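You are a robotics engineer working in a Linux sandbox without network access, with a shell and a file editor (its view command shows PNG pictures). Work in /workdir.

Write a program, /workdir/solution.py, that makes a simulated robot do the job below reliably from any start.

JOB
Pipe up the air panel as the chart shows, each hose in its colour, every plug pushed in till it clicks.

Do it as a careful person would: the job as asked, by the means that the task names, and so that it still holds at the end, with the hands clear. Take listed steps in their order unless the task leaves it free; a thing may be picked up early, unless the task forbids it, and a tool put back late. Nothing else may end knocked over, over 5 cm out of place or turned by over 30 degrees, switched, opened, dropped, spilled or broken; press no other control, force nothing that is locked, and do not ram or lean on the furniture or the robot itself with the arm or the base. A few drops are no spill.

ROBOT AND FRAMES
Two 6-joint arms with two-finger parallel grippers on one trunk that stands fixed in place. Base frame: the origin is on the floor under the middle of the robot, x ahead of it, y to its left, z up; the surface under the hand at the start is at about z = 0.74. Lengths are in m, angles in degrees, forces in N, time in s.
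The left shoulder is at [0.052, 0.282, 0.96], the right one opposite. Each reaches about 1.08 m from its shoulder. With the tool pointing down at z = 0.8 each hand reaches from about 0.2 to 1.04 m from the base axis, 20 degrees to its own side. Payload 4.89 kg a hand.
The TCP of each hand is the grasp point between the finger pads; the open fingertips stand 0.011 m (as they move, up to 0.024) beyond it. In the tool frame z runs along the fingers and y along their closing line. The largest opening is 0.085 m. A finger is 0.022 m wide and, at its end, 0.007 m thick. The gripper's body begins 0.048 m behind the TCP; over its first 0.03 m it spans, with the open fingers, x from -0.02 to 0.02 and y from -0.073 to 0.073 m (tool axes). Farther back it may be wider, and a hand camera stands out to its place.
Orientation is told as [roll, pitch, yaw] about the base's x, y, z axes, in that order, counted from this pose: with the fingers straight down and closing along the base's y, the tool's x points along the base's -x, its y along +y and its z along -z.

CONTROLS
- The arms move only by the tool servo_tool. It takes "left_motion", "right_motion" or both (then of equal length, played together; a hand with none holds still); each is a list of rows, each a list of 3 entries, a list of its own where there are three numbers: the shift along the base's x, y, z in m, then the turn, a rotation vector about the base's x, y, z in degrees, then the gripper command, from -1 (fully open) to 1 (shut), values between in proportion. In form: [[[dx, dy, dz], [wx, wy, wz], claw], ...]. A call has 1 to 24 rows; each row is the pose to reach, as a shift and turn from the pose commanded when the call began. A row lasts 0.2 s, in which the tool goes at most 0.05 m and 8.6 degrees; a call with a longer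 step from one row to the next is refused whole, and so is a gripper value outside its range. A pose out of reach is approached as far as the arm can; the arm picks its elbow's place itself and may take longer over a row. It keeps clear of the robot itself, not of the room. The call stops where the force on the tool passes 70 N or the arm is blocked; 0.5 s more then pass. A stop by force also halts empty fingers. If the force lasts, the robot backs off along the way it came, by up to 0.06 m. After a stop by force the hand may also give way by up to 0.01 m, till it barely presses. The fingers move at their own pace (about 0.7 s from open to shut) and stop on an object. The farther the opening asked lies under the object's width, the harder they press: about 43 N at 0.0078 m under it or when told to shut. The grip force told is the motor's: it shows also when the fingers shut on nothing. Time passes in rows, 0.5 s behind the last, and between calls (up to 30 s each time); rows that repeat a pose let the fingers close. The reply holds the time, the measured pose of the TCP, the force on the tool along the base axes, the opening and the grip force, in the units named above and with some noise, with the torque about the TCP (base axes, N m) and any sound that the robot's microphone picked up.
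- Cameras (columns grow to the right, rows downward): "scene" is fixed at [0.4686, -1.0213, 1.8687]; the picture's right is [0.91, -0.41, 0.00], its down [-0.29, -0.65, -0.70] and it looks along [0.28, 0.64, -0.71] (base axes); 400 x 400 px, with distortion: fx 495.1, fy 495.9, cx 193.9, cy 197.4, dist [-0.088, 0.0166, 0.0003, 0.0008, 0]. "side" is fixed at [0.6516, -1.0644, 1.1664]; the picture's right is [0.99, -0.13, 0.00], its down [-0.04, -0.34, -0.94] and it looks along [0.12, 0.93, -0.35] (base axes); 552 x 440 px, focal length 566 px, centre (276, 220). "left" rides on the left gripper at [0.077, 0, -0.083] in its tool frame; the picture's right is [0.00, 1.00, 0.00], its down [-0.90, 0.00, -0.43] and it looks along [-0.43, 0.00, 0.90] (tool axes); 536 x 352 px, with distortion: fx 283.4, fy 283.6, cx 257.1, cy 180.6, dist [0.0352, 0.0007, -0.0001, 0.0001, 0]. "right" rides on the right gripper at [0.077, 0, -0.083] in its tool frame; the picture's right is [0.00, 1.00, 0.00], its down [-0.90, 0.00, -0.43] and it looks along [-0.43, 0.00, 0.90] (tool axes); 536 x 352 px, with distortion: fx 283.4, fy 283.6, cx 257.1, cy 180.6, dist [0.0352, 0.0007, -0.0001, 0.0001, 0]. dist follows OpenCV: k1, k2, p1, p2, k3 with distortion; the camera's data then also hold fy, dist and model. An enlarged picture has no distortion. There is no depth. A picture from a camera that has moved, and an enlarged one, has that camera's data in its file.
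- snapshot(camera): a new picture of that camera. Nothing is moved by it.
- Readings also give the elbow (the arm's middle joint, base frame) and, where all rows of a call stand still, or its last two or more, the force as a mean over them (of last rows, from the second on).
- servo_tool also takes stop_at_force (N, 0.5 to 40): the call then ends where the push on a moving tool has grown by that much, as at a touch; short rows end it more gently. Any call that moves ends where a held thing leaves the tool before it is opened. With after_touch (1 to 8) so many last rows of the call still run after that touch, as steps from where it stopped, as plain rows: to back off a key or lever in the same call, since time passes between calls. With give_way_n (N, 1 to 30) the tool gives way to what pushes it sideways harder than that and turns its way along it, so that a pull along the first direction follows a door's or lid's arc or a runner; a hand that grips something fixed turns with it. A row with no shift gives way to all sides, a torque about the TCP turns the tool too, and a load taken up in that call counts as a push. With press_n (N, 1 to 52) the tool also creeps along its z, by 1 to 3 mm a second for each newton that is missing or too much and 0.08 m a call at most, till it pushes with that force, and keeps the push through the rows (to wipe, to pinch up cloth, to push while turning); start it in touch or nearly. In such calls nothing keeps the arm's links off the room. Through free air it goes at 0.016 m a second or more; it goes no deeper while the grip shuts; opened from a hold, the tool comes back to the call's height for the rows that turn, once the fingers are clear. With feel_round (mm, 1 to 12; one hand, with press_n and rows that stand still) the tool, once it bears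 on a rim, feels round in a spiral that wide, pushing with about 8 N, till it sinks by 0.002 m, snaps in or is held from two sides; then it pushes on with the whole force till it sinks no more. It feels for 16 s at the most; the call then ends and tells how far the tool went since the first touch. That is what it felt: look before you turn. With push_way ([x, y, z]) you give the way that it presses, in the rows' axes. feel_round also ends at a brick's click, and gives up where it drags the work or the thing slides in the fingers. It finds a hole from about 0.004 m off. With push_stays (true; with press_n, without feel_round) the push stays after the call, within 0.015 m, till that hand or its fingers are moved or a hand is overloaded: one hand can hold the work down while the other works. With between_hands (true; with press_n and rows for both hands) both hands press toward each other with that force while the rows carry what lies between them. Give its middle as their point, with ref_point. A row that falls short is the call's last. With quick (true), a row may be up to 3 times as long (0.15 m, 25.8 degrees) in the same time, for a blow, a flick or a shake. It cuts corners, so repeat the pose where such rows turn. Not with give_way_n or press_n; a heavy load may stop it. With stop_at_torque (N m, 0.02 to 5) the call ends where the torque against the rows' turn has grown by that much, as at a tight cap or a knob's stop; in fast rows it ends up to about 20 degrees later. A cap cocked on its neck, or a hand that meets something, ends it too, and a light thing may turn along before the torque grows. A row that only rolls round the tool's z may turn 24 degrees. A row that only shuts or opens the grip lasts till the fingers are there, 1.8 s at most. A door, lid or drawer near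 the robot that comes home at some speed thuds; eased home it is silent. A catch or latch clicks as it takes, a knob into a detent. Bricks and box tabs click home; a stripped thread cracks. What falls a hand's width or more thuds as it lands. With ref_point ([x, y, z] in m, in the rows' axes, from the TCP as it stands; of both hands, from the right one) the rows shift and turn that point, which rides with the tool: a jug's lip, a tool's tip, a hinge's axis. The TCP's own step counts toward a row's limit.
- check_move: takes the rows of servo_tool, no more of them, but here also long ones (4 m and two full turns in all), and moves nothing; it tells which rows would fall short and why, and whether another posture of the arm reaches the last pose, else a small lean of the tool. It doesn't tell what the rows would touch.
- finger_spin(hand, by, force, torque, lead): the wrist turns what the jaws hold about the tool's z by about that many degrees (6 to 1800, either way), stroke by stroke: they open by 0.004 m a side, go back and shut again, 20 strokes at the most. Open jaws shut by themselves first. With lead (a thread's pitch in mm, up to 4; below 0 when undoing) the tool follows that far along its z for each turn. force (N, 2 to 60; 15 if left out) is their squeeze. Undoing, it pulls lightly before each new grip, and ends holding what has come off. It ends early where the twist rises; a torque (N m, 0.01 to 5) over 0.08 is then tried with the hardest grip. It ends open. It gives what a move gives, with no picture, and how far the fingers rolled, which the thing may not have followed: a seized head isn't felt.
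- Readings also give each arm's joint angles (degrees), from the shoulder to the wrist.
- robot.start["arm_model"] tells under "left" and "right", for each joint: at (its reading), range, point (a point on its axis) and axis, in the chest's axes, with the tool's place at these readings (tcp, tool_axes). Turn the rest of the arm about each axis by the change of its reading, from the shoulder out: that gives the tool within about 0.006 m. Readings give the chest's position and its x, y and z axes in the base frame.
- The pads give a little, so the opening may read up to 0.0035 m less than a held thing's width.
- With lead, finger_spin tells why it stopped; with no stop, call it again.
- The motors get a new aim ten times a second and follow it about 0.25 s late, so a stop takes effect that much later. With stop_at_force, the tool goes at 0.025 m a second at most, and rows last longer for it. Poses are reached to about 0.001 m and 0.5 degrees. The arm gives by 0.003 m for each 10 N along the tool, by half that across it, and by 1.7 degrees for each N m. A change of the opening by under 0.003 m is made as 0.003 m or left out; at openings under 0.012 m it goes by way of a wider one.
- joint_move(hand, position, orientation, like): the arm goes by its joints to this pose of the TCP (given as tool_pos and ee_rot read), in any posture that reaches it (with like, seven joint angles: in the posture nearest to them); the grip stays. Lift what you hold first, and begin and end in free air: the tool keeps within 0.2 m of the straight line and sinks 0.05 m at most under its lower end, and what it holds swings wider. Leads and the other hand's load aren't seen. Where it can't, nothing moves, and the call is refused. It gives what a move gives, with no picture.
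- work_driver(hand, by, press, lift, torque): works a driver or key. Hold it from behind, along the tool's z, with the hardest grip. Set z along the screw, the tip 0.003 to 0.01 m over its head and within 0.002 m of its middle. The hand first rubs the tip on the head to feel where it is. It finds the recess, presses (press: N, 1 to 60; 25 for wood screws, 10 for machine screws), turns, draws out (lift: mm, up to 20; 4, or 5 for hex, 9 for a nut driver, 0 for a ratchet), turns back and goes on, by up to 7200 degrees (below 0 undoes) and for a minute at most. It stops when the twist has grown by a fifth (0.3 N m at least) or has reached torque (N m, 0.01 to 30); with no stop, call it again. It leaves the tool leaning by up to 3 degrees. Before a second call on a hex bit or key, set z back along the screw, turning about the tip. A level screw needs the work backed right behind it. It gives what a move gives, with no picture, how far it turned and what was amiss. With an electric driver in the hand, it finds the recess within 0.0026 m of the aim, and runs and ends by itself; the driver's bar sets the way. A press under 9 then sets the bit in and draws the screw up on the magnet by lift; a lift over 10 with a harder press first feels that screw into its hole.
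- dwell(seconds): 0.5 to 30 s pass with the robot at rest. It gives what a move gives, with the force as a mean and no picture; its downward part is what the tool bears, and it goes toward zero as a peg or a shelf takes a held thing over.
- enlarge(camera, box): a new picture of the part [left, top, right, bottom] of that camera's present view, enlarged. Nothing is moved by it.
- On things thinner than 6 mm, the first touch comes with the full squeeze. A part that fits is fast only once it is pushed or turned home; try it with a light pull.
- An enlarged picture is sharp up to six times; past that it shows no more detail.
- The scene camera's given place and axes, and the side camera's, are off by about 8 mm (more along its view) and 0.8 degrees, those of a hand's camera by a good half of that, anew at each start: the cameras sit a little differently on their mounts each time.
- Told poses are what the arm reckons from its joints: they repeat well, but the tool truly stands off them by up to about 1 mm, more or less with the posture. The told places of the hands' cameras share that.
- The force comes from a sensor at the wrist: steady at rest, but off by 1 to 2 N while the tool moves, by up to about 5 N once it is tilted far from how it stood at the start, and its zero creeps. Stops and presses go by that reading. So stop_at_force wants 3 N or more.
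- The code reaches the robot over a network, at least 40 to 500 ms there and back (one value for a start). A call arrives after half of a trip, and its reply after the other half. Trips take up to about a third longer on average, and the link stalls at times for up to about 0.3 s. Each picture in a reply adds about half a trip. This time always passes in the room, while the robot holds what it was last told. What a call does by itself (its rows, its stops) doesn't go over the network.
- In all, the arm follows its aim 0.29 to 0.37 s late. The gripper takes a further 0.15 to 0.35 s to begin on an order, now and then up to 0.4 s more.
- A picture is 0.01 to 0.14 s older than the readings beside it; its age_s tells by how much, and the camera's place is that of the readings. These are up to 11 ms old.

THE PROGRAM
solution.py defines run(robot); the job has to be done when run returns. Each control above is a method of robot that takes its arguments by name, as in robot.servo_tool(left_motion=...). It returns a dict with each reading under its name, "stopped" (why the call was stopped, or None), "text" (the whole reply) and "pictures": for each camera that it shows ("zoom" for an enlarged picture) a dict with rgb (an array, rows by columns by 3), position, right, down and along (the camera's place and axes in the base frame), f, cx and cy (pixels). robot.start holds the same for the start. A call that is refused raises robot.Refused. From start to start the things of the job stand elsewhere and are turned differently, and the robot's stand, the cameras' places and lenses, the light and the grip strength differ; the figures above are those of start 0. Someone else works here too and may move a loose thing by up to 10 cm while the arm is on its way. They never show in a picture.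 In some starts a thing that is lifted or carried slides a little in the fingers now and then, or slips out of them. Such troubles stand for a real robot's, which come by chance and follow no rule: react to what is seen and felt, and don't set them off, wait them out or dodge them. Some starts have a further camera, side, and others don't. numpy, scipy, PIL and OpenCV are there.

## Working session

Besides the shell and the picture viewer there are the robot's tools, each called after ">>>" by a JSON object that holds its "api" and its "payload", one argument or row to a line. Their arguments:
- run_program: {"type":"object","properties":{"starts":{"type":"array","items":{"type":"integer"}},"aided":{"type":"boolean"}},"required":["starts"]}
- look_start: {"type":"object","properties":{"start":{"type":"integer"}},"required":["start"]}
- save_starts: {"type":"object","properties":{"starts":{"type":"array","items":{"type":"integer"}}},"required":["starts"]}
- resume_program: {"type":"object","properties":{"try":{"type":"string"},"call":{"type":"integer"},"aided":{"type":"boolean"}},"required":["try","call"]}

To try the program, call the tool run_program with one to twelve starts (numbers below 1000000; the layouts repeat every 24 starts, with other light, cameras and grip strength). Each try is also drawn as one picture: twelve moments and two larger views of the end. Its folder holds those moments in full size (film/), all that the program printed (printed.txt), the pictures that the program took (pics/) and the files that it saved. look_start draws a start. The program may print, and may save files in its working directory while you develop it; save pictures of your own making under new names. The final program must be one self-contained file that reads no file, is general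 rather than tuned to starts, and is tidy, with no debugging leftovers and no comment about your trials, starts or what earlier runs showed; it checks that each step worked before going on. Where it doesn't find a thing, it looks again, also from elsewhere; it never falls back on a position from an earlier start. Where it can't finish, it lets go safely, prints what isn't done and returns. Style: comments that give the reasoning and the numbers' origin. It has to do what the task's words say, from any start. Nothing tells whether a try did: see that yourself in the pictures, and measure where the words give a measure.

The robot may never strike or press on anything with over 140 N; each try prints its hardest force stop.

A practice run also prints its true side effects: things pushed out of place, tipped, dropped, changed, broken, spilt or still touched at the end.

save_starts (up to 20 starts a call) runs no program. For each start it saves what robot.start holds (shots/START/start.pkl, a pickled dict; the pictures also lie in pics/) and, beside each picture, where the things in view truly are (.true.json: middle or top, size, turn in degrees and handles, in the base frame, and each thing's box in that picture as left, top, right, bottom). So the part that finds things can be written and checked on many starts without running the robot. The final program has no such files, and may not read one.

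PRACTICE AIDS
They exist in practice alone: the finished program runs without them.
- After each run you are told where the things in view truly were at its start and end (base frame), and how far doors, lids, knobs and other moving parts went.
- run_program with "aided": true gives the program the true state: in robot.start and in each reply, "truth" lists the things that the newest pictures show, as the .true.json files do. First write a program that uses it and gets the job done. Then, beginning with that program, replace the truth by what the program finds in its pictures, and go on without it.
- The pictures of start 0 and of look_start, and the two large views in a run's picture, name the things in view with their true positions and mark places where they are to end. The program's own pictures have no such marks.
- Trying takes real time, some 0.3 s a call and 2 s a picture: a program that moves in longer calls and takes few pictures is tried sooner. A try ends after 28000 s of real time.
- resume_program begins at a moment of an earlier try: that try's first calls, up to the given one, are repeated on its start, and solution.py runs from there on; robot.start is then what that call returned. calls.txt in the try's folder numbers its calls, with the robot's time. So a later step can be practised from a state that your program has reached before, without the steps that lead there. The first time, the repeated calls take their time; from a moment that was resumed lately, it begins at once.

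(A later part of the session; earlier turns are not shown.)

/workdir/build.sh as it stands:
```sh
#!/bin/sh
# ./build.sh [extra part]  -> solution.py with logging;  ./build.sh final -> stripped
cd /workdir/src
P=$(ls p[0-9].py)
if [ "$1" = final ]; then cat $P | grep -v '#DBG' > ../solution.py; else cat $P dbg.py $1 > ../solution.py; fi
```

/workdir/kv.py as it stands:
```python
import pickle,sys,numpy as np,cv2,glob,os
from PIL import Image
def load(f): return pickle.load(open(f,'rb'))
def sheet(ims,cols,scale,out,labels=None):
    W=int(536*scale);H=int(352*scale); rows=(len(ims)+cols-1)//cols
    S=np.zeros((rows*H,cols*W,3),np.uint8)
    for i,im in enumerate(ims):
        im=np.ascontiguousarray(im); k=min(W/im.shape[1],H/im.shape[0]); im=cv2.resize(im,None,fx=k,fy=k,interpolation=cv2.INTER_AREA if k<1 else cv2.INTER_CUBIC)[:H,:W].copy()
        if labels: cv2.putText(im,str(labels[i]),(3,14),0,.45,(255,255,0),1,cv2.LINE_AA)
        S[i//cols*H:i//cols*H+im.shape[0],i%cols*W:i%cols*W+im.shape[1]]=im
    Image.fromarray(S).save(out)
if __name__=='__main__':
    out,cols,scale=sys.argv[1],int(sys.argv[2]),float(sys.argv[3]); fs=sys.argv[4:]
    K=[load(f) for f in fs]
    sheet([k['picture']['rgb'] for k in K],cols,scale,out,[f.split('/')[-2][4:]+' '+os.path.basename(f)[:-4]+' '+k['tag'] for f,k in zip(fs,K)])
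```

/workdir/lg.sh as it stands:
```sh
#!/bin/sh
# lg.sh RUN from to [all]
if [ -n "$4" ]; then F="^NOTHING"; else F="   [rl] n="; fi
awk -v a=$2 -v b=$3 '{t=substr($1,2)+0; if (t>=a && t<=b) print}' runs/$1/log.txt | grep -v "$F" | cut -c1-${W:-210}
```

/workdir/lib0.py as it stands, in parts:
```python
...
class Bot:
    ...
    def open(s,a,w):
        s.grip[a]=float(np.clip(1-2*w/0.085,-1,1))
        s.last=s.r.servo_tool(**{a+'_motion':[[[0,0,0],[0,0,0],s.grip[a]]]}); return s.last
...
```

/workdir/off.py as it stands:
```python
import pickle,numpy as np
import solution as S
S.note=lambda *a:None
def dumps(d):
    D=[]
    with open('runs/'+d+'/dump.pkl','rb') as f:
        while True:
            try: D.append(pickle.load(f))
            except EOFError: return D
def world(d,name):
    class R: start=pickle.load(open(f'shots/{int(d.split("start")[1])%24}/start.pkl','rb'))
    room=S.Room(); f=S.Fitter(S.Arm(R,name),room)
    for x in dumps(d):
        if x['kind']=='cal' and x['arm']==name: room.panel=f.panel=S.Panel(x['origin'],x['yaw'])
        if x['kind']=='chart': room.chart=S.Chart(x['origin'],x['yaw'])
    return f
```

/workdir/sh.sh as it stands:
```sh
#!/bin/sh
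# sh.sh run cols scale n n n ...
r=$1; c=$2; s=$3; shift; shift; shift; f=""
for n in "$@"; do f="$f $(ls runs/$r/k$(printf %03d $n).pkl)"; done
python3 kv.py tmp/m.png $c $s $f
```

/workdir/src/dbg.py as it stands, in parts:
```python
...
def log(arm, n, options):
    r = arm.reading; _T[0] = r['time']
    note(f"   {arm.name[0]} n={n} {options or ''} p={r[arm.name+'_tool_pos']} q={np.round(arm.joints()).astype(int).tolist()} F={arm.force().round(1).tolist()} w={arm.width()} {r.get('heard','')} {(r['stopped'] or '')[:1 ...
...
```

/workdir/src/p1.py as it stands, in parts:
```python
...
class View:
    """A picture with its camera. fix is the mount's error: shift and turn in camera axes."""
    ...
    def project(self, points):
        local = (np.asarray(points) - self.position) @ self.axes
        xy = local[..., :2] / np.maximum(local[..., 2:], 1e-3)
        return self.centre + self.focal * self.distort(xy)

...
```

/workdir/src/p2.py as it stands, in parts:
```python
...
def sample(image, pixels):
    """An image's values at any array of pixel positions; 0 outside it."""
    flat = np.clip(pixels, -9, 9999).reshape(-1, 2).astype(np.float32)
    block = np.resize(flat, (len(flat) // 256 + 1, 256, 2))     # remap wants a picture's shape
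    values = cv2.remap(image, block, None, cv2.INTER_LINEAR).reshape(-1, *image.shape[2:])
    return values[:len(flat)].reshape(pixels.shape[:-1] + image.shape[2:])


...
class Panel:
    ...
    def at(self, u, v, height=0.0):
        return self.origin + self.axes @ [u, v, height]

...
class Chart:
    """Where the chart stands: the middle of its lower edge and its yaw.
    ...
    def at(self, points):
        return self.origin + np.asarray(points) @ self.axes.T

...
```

View /workdir/runs/024_start30/film.png

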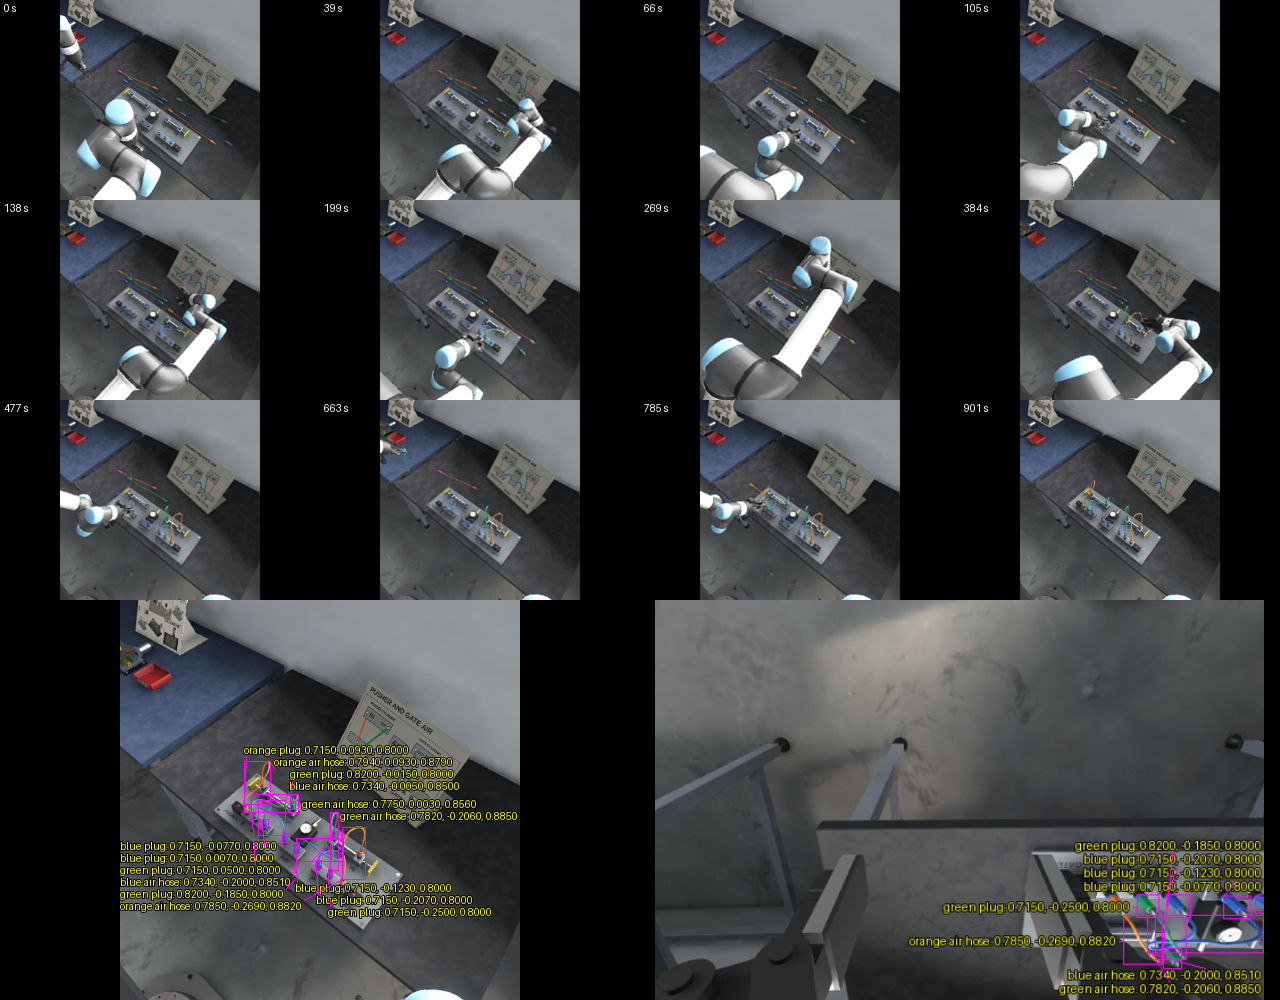

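```bash
cd /workdir; F=""; for s in 25 44 45 32 31 33 28 38 42 29 30 46; do for p in B IN; do n=$(grep "seat (-1, '$p')" runs/024_start$s/log.txt | tail -1 | sed 's/.*pic \(k[0-9]*\).*/\1/'); F="$F runs/024_start$s/$n.pkl"; done; done; python3 kv.py tmp/m.png 6 0.45 $F; ls runs/024_start30/film
```

```text
00_0s.png
01_39s.png
02_66s.png
03_105s.png
04_138s.png
05_199s.png
06_269s.png
07_384s.png
08_477s.png
09_663s.png
10_785s.png
11_901s.png
```

View /workdir/tmp/m.png

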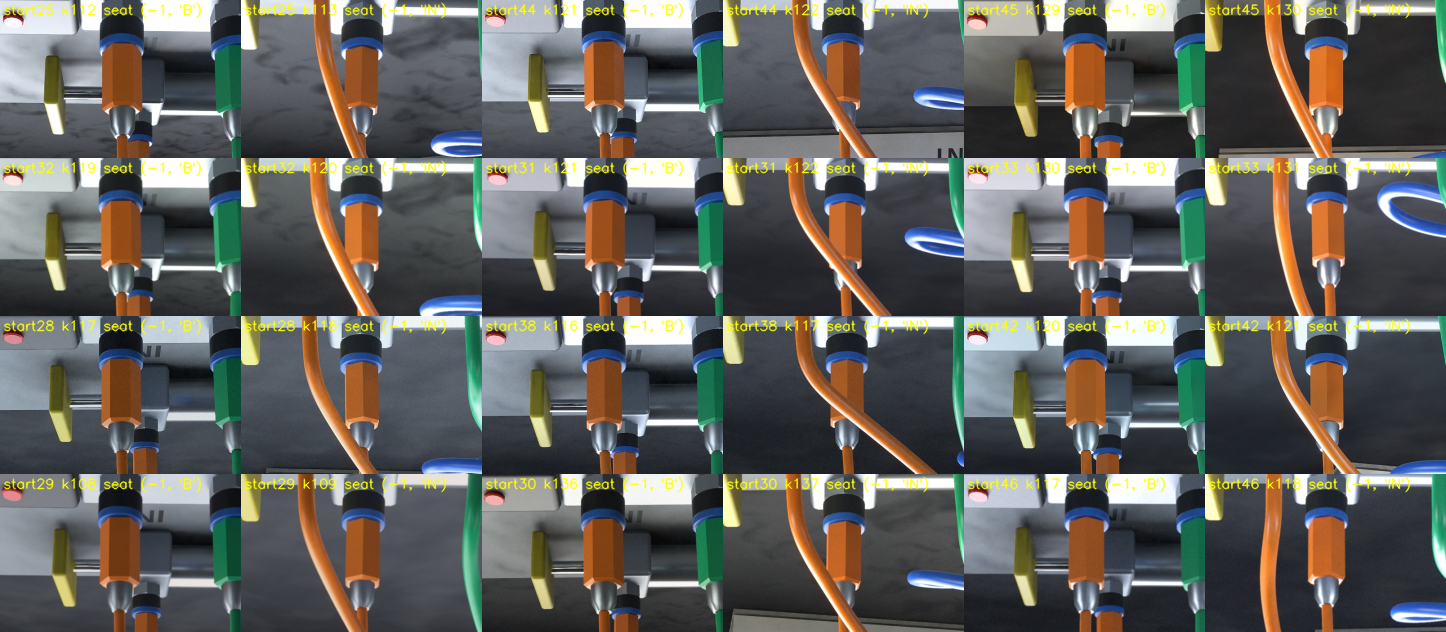

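```bash
cd /workdir && grep "pic k.*chart" runs/024_start29/log.txt; n=$(grep "pic k.*chart" runs/024_start29/log.txt | head -1 | sed 's/.*pic \(k[0-9]*\).*/\1/'); python3 - <<E
import pickle,cv2,numpy as np
from PIL import Image
from off import *
k=pickle.load(open('runs/024_start29/$n.pkl','rb'))
ch=[S.Chart(x['origin'],x['yaw']) for x in dumps('024_start29') if x['kind']=='chart'][0]
v=S.View(k['picture'],k['fix'])
y,z=np.meshgrid(np.linspace(.22,-.22,880),np.linspace(.31,-.01,640))
Image.fromarray(S.sample(v.rgb,v.project(ch.at(np.stack([0*y,y,z],-1))))).save('tmp/m.png')
E
```

```text
[20.5]    pic k006 chart
```

View /workdir/tmp/m.png

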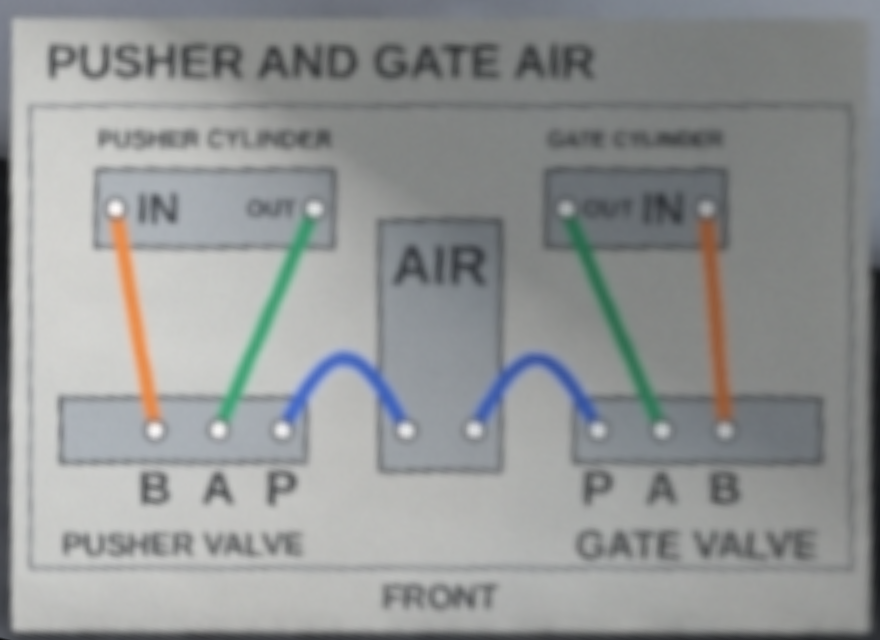

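```bash
cd /workdir && grep -H "held thing left" runs/013*/log.txt runs/019*/log.txt runs/024*/log.txt | grep " n=" | sed 's/runs.//; s/.log.txt//; s/q=.*w=/w=/; s/the commanded.*//' | cut -c1-190; grep -H "TIGHT\|rake \|pinch" runs/024*/log.txt | cut -c1-170; W=170 ./lg.sh 024_start30 540 700 | grep -v "pic k\|scan\|option"
```

```text
013_start11:[382.0]    r n=1  p=[0.7276, -0.4947, 0.7865] w=0.0  stopped in row 1 (right hand): the held thing left the tool; 
019_start16:[339.8]    r n=22  p=[0.7599, -0.4143, 0.9315] w=0.0 thud stopped in row 14 (right hand): the held thing left the tool; 
019_start21:[638.8]    l n=13  p=[1.0545, 0.2474, 0.7967] w=0.0  stopped in row 1 (left hand): the held thing left the tool; 
024_start30:[355.4]    r n=22  p=[0.7864, -0.4605, 0.8913] w=0.0 thud stopped in row 8 (right hand): the held thing left the tool; 
024_start45:[284.1]    r n=22  p=[0.8155, -0.4615, 0.9313] w=0.0 thud stopped in row 14 (right hand): the held thing left the tool; 
024_start45:[511.4]    l n=23  p=[0.7989, 0.1969, 0.7926] w=0.0  stopped in row 1 (left hand): the held thing left the tool; 
runs/024_start28/log.txt:[548.1] rake [1.0405 0.2211 0.7469] 0.1 0.04 0.025 28 1
runs/024_start30/log.txt:[609.7] TIGHT way 0.007878111689856498
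runs/024_start31/log.txt:[664.8] rake [1.0766 0.3559 0.7469] 0.1 0.04 0.025 37 1
runs/024_start38/log.txt:[553.8] TIGHT way 0.007783667875512561
runs/024_start44/log.txt:[595.0] rake [1.0696 0.2498 0.7466] 0.1 0.04 0.025 37 1
runs/024_start45/log.txt:[577.8] rake [1.0585 0.2412 0.747 ] 0.1 0.04 0.025 37 1
[542.7] probe 0.0032612514090921696 [-0.5093 -0.0411 -3.2613] [-4.1  0.9  9. ]
[544.1] push 22 -0.012003651952515688 snap 0.0147 44.7
[547.4] lift (1, 'AIR') None 0.3
[564.0] pinpoint [ 0.941  -0.0652  0.7464] -72 25.9 miss 0.81 behind 0.56 fill 0.55
[564.0] SETBACK the plug can't be reached
[582.7] pinpoint [0.93   0.2579 0.7469] 92 0.1 miss 0.08 behind 0.65 fill 0.88
[582.7] grasp [0.2127 0.3603 0.0065] 92 0 moved [ 0.0002 -0.      0.    ] 3.43 -20 -45 0.027 True
[587.9] down [-0.0001  0.     -0.0001]
[590.5] measure 0.66 [ 2.3972  0.3217 -0.4307] [-8.4566  0.0062 -4.2261] w 0.0152 behind 0.45
[590.5] hold slant 45 covered 11 past -3.0
[590.5] approach (1, 'A') [0.0117 0.012  0.0028 0.0119 0.0147]
[609.7] measure 0.91 [ 1.3122 -0.1552  4.2486] [ 5.1982 -2.4941 -1.2652] w 0.0132 behind 0.21
[609.7] hold slant 43 covered 4 past -4.8
[609.7] SETBACK the plug has slid so that it can't be pushed home
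[609.7] TIGHT way 0.007878111689856498
[633.9] lift (1, 'A') 0 inf
[635.7] lift (1, 'A') -22 inf
[638.1] lift (1, 'A') 22 inf
[646.0] pinpoint [0.7338 0.2858 0.7486] -163 0.1 miss 0.21 behind 0.71 fill 0.86
[646.0] grasp [0.0164 0.3872 0.0065] -163 0 moved [ 0.0014  0.0004 -0.    ] 0.0 0 -45 0.025 True
[650.8] down [0.0003 0.0001 0.0002]
[653.3] measure 0.61 [-0.6374 -1.6116  0.1675] [-2.3491  0.8348  0.2649] w 0.0128 behind 0.3
[653.3] hold slant 46 covered 13 past -0.0
[653.3] approach (1, 'A') [0.011  0.0111 0.0013 0.0115 0.0136]
[669.5] measure 0.91 [ 0.2026 -0.761   1.2189] [0.407  0.8913 0.7698] w 0.0128 behind 0.19
[669.5] hold slant 46 covered 12 past -0.2
[669.5] ring [ 0.3392  0.0829 -0.3539] 0.73
[674.1] probe 0.0014780859987348904 [-0.05    0.0331 -1.4781] [-3.  -1.   2.8]
[691.8] felt 0.007532530772243251 [ 0.1701  0.2503 -7.5325]
[693.0] push 22 -0.012130946133425531 snap 0.0128 45.0
[696.3] lift (1, 'A') None -0.1
```

```bash
cd /workdir && cat > t31.py <<'E'
import glob,re,sys,collections
C=collections.Counter(); bad=[]
for d in sorted(sum([glob.glob(f'runs/{p}*/log.txt') for p in sys.argv[1:]],[])):
    seq=[]; last=None; pic=None
    for l in open(d):
        m=re.search(r'pic k(\d+)',l)
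        if m: pic=int(m[1])
        m=re.search(r"lift (\(.*?\)) (\S+) (\S+)",l)
        if m:
            v=float(m[3]); C[m[2],'ok' if v<1.5 else 'inf' if v>1e9 else 'high']+=1
            if v>=1.5: bad.append((d[5:-8],pic,m[1],m[2],v))
print(sorted(C.items()))
for b in bad: print(*b)
E
python3 t31.py 013 019 024
```

```text
[(('-22', 'high'), 1), (('-22', 'inf'), 3), (('0', 'high'), 1), (('0', 'inf'), 3), (('0', 'ok'), 426), (('22', 'high'), 1), (('22', 'inf'), 3), (('None', 'high'), 1), (('None', 'ok'), 426)]
013_start11 23 (-1, 'AIR') 0 inf
013_start11 24 (-1, 'AIR') -22 inf
013_start11 25 (-1, 'AIR') 22 inf
013_start8 32 (-1, 'A') 0 inf
013_start8 33 (-1, 'A') -22 inf
013_start8 34 (-1, 'A') 22 inf
024_start30 99 (1, 'A') 0 inf
024_start30 100 (1, 'A') -22 inf
024_start30 101 (1, 'A') 22 inf
024_start38 47 (-1, 'B') None 1.9
024_start38 48 (-1, 'B') 0 2.0
024_start38 49 (-1, 'B') -22 2.2
024_start38 50 (-1, 'B') 22 1.7
```

```bash
cd /workdir && grep -n "pic k04[5-9]\|pic k05[01]" runs/024_start38/log.txt | cut -c1-60; T=$(grep "pic k045" runs/024_start38/log.txt | sed 's/^\[\([0-9]*\).*/\1/'); W=190 ./lg.sh 024_start38 $T $((T+75)) all | grep -v "pic k"; ./sh.sh 024_start38 5 0.55 47 48 49 50 51
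```

```text
219:[298.5]    pic k045 port (-1, 'B')
222:[298.5]    pic k046 port (-1, 'B')
231:[309.3]    pic k047 seat (-1, 'B')
234:[315.7]    pic k048 seat (-1, 'B')
237:[321.7]    pic k049 seat (-1, 'B')
240:[328.3]    pic k050 seat (-1, 'B')
252:[346.2]    pic k051 seat (-1, 'B')
[298.5]    r n=1  p=[0.693, -0.1922, 0.8395] q=[12, 44, 118, 217, 100, 7] F=[-1.3, -0.8, -0.7] w=0.0144  
[298.5] measure 0.86 [ 0.1905 -1.3604 -1.5285] [-12.0569   3.9802   0.1124] w 0.0144 behind 0.28
[298.5] hold slant 60 covered 13 past 0.3
[298.5] ring [ 1.203  -0.2263 -0.8315] 0.58
[302.7]    r n=1  p=[0.6949, -0.1917, 0.835] q=[12, 47, 118, 224, 101, 6] F=[-1.6, -0.6, -0.5] w=0.0144  
[304.1]    r n=1 {'stop_at_force': 7} p=[0.6947, -0.1917, 0.8227] q=[12, 49, 117, 226, 101, 6] F=[-2.2, -0.1, 5.5] w=0.0144  
[304.1] probe 0.003617849897339487 [-0.2545  0.0836 -3.6178] [-2.2 -0.1  5.5]
[305.7]    r n=1 {'stop_at_force': 22} p=[0.694, -0.1918, 0.8149] q=[12, 51, 117, 228, 101, 6] F=[-3.5, -1.6, 19.9] w=0.0132 snap 
[305.7] push 22 -0.011722996138040016 snap 0.0132 32.6
[307.8]    r n=1  p=[0.6939, -0.1919, 0.8148] q=[12, 51, 117, 228, 101, 6] F=[-1.4, -0.3, -0.1] w=0.026  
[309.3]    r n=3  p=[0.6429, -0.1918, 0.8561] q=[14, 42, 126, 227, 102, 7] F=[-1.3, -0.5, -0.6] w=0.026  
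[309.3] lift (-1, 'B') None 1.9
[315.7]    r n=2  p=[0.6455, -0.1929, 0.9043] q=[13, 30, 126, 208, 101, 8] F=[-1.1, -0.4, -0.7] w=0.06  
[315.7] lift (-1, 'B') 0 2.0
[321.7]    r n=3  p=[0.6505, -0.2186, 0.9052] q=[-1, 28, 130, 209, 72, -14] F=[-1.0, -0.1, -0.3] w=0.06  
[321.7] lift (-1, 'B') -22 2.2
[328.3]    r n=6  p=[0.6509, -0.1671, 0.9047] q=[24, 33, 116, 191, 125, 32] F=[-1.0, -0.4, -0.1] w=0.06  
[328.3] lift (-1, 'B') 22 1.7
[328.3] approach (-1, 'B') [ 0.0004  0.0102 -0.005   0.0143  0.0143]
[334.4]    r n=3  p=[0.6529, -0.1929, 0.8845] q=[12, 29, 123, 196, 99, 9] F=[-0.5, -1.1, -0.2] w=0.026  
[338.3]    r n=2 {'stop_at_force': 6} p=[0.6961, -0.1935, 0.8219] q=[11, 40, 117, 201, 98, 8] F=[-1.0, -0.8, 0.2] w=0.026  
[339.8]    r n=1  p=[0.6958, -0.1928, 0.8218] q=[11, 40, 117, 201, 98, 8] F=[-1.0, 0.4, 0.2] w=0.0132  
[341.1]    r n=1 {'stop_at_force': 22} p=[0.6954, -0.1928, 0.8205] q=[11, 41, 117, 203, 98, 8] F=[-3.1, -0.1, 13.0] w=0.0132  
[341.1] push 22 -0.010226736874912441  0.0132 32.7
[342.3]    r n=1 {'stop_at_force': 34} p=[0.695, -0.1927, 0.8201] q=[11, 41, 117, 204, 98, 8] F=[-3.5, 0.9, 23.2] w=0.0132  
[342.3] push 34 -0.010388606391755047  0.0132 32.2
[344.6]    r n=1  p=[0.695, -0.1926, 0.8201] q=[11, 41, 117, 204, 98, 8] F=[-0.5, -0.8, -0.3] w=0.026  
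[346.2]    r n=3  p=[0.6531, -0.1931, 0.8701] q=[12, 31, 123, 198, 99, 9] F=[-0.2, -0.6, -0.9] w=0.026  
[346.2] lift (-1, 'B') None 0.2
[353.8]    r n=10  p=[0.7911, -0.3411, 1.0269] q=[-4, 40, 50, 80, 90, -4] F=[1.1, 0.4, -0.2] w=0.0852  
[353.8] scan [ 0.7407 -0.3409  0.7398] [('orange', [0.092, -0.382, 0.007], -94, 0.0, 0.97)]
[353.8] option [ 0.8063 -0.3827  0.7463] 0.61 (0, -40, True)
[358.5]    r n=14  p=[0.8601, -0.3137, 0.8423] q=[4, 55, 55, 107, 110, -82] F=[0.6, -0.5, 0.4] w=0.0704  
[360.7]    r n=3  p=[0.7606, -0.3066, 0.8419] q=[5, 42, 79, 118, 110, -81] F=[0.7, -0.3, 0.3] w=0.0704  
[360.7] pinpoint [ 0.8065 -0.3824  0.7461] -94 -0.0 miss 0.11 behind 0.74 fill 0.88
[360.7] grasp [ 0.092  -0.3821  0.0065] -94 0 moved [ 0.0002  0.0003 -0.    ] 0.68 0 -40 0.025 True
[363.6]    r n=3  p=[0.8066, -0.3699, 0.7967] q=[5, 54, 69, 116, 130, -78] F=[-0.6, -0.4, -0.2] w=0.0256  
[364.8]    r n=1  p=[0.8066, -0.3708, 0.7831] q=[5, 55, 69, 117, 130, -78] F=[-0.2, 0.4, 0.3] w=0.0256  
[366.3]    r n=1 {'stop_at_force': 5} p=[0.807, -0.3708, 0.7668] q=[5, 57, 69, 118, 130, -78] F=[0.8, -0.2, 0.3] w=0.0256  
[366.3] down [-0.0003 -0.0003  0.001 ]
[368.1]    r n=1  p=[0.807, -0.3708, 0.7668] q=[5, 57, 69, 118, 130, -78] F=[0.8, -0.1, 0.4] w=0.0148  
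[369.2]    r n=1  p=[0.8069, -0.3702, 0.7869] q=[5, 55, 69, 116, 130, -78] F=[0.1, 0.1, -0.3] w=0.0148  
[369.2] measure 0.62 [-0.3441 -0.7833 -0.1208] [ 0.3881 -0.5983 -0.475 ] w 0.0148 behind 0.32
[369.2] hold slant 49 covered 11 past 0.5
[369.2] approach (-1, 'IN') [0.0193 0.0193 0.0193 0.0193 0.0166 0.0193]
```

View /workdir/tmp/m.png

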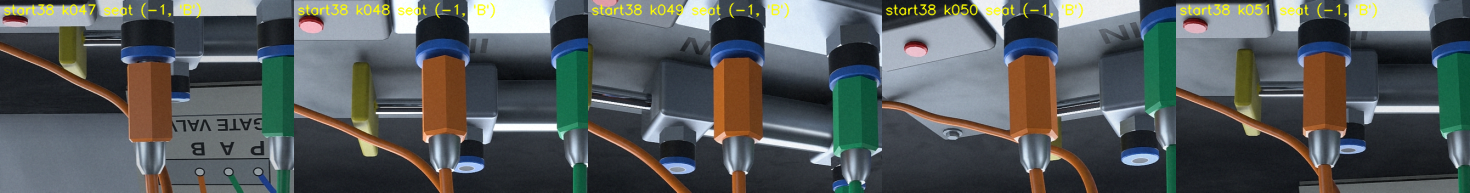

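```bash
cd /workdir && ./build.sh final && cat > chk.py <<'E'
import ast,re,builtins,collections
src=open('solution.py').read(); t=ast.parse(src)
print('lines',src.count('\n'),'long',[(i+1,len(l)) for i,l in enumerate(src.split('\n')) if len(l)>110])
names=collections.Counter(re.findall(r'[A-Za-z_]\w*',src))
defs=set()
for n in ast.walk(t):
    if isinstance(n,(ast.FunctionDef,ast.ClassDef)): defs.add(n.name)
    if isinstance(n,ast.Name) and isinstance(n.ctx,ast.Store): defs.add(n.id)
    if isinstance(n,ast.Attribute) and isinstance(n.ctx,ast.Store): defs.add(n.attr)
    if isinstance(n,ast.arg): defs.add(n.arg)
    if isinstance(n,ast.alias): defs.add((n.asname or n.name))
    if isinstance(n,ast.ExceptHandler) and n.name: defs.add(n.name)
print('once',[d for d in defs if names[d]==1])
print('undefined',{n.id for n in ast.walk(t) if isinstance(n,ast.Name) and n.id not in defs and not hasattr(builtins,n.id)})
for f in ast.walk(t):
    if isinstance(f,ast.FunctionDef):
        st={n.id for n in ast.walk(f) if isinstance(n,ast.Name) and isinstance(n.ctx,ast.Store)}|{a.arg for a in f.args.args}
        ld={n.id for n in ast.walk(f) if isinstance(n,ast.Name) and isinstance(n.ctx,ast.Load)}
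        u=st-ld-{'_','self','cls'}
        if u: print('unused in',f.name,u)
attrs_st={n.attr for n in ast.walk(t) if isinstance(n,ast.Attribute) and isinstance(n.ctx,ast.Store)}
attrs_ld={n.attr for n in ast.walk(t) if isinstance(n,ast.Attribute) and isinstance(n.ctx,ast.Load)}
print('attrs never read',attrs_st-attrs_ld)
print([l.strip()[:90] for l in src.split('\n') if re.search(r'trial|debug|DBG|truth|\bopen\(|\bruns?\b|TODO|earlier',l)])
E
python3 chk.py
```

```text
lines 1956 long [(440, 115), (458, 112), (563, 112), (638, 118), (664, 111), (672, 113), (687, 119), (754, 117), (791, 114), (862, 111), (1005, 121), (1007, 111), (1109, 113), (1168, 113), (1336, 115), (1337, 111), (1353, 126), (1436, 113), (1536, 120), (1566, 112), (1583, 113), (1587, 127), (1597, 122), (1605, 118), (1676, 121), (1710, 112), (1797, 124), (1812, 121)]
once []
undefined set()
unused in take {'cost'}
unused in rate {'view'}
attrs never read {'tilt', 'twist'}
['"""A plug\'s pose. The columns of axes run to the stem\'s tip, to a corner and to a flat."""', '"""Whether a hose runs from one point to the other. Gaps as long as a ferrule are bridged.', 'def run(robot):']
```

```bash
cd /workdir && awk 'length>110 {print NR": "$0}' solution.py; sed -n 592,612p solution.py
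```

```text
440:         stroke = cv2.morphologyEx(view.tint(colour, allow_glare=False), cv2.MORPH_TOPHAT, np.ones((17, 17))) > 0.17
458:     places = np.array([[x, y, bench] for x in np.arange(0.8, 1.45, 0.012) for y in np.arange(-0.6, 0.6, 0.012)])
563:         cv2.polylines(canvas, [hull], True, 1, int(np.clip(2 * border * np.median(view.scale(points)), 1, 250)))
638:     fits = [fit_outline(views, flat.nudged([0, 0, 0, 0, pitch, 0]), spread, 0.006) for pitch in (0, 30, -30, 60, -60)]
664:         pixels = view.project(placed(spots, tries)).reshape(len(tries), *drawn.shape) + aside * across[:, None]
672:         score = 4 * np.log1p(strength(slopes, tries) / 0.06).sum(1) - 0.5 * np.sum((tries / spread) ** 2, axis=1)
687:     mean = np.concatenate([plug.centre - prior.centre, turn_between(prior.axes, plug.axes)]).reshape(2, 3) @ prior.axes
754:     body = [mouth + z * UP + y * aside for z in np.linspace(0.011, 0.022, 6) for y in (-0.005, -0.002, 0.002, 0.005)]
791:         scores = np.array([cv2.filter2D(plan, -1, t, borderType=cv2.BORDER_CONSTANT) for t in templates.values()])
862:         hide("orange", np.array([panel.at(*c) for c in itertools.product(box[:2], box[2:4], (0.012, box[4]))]))
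1005:     finger = [(x, half + PAD_THICK / 2, z - back, 0.004) for x in (-0.007, 0.007) for z in (0.020, 0.012, 0.004, -0.004)]
1007:     finger += link(joint, knuckle, 5, 0.0135) + link((half + 0.008, -0.021 - back), (0.013, -0.065), 4, 0.0195)
1109:         p = 0.004 * self.direct * level(self.azimuth) - axes @ [PAD_HALF * np.clip(tilt / 45, -1, 1), 0, PAD_END]
1168:         gap, arch_gap = np.min([room.room_at(arm, grasp.backed(d), grasp.opening, 1) for d in (0, 0.03)], axis=0)
1336:             poses = [self.reachable(shifted(middle, d * middle[1][:, 1])) for d in (-0.05, 0.05)] if middle else []
1337:             if poses and all(np.all(self.room.room_at(arm, pose, arm.opening) > [0.012, 0]) for pose in poses):
1353:         seeming = Plug.lying(seen.colour, view.at_height(view.project(seen.centre), floor + BODY_FLAT), azimuth_of(seen.axis))
1436:         places = [(0.24, 0.42), (0.24, 0.10), (0.02, 0.46), (0.02, 0.14), (0.42, 0.55), (0.2, 0.68), (0.2, -0.2)]
1536:         gaps = [min(self.room.room_at(self.arm, self.over_port(azimuth, self.panel.port(key), height), 0.026, 2, key)[0]
1566:         self.drive([[self.holding(azimuth, 90, point + rise * UP) for point in way] for rise in (0, 0.05)], 0.5)
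1583:             radius, height = np.interp(t, (0, 1), (0.16, dist(port, foot))), 0.12 + rise if t < 1 else TIP + 0.06
1587:         self.drive([straight(start, shifted(start, 0.04 * UP)) + [self.reachable(along(t, rise)) for t in np.linspace(0, 1, 5)]
1597:             points = [spot + out * level(azimuth) + high * UP for out, high in ((0.30, 0.35), (0.29, 0.28), (0.18, 0.14))]
1605:         self.drive([first + [self.reachable((point, upright)) for point in points] + [shifted(down, 0.03 * UP)]], 0.6)
1676:             arc = [(foot + 0.65 * length * level(bearing + t * sweep) + UP * (PORT_H + BODY_HALF + TAIL + 0.35 * length),
1710:                     or self.room.room_at(arm, self.over_port(azimuth, port, -STEM_LEN), 0.026, but=key)[0] < 0):
1797:                 placed = self.visit(middle, 0.2 + 1.1 * PORTS[key][0], [self.panel.yaw + azimuth * self.side], 53, hop=True)
1812:             pose = self.over_port(self.approach(key, AZIMUTHS[PORTS[key][0] > 0]), self.panel.port(key), lift - STEM_LEN)
    if any(hull is None for hull in hulls):
        return plug, np.inf
    ways = circle(32)[:, :2].T
    extents = [(hull @ ways).max(0) for hull in hulls]
    scale = views[0].scale(plug.centre)

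    def misses(x):
        # The seventh number is how far blur has swollen the patch.
        corners = plug.nudged(x[:6] * spread).at(plug.CORNERS)
        return np.ravel([(view.project(corners) @ ways).max(0) + x[6] - extent
                         for view, extent in zip(views, extents)]) / scale

    noise = 0.0003 + 0.5 / scale
    x = least_squares(lambda x: np.concatenate([np.arcsinh(misses(x) / noise), x]), np.zeros(7)).x
    return plug.nudged(x[:6] * spread), np.mean(np.abs(misses(x)))


def hose_behind(view, plug):
    """How much more hose shows behind the ferrule than beyond the stem: about 0.6 if the plug
    is the right way round. The hose leaves the ferrule straight and may bend away soon after."""
    def shown(sign):
```

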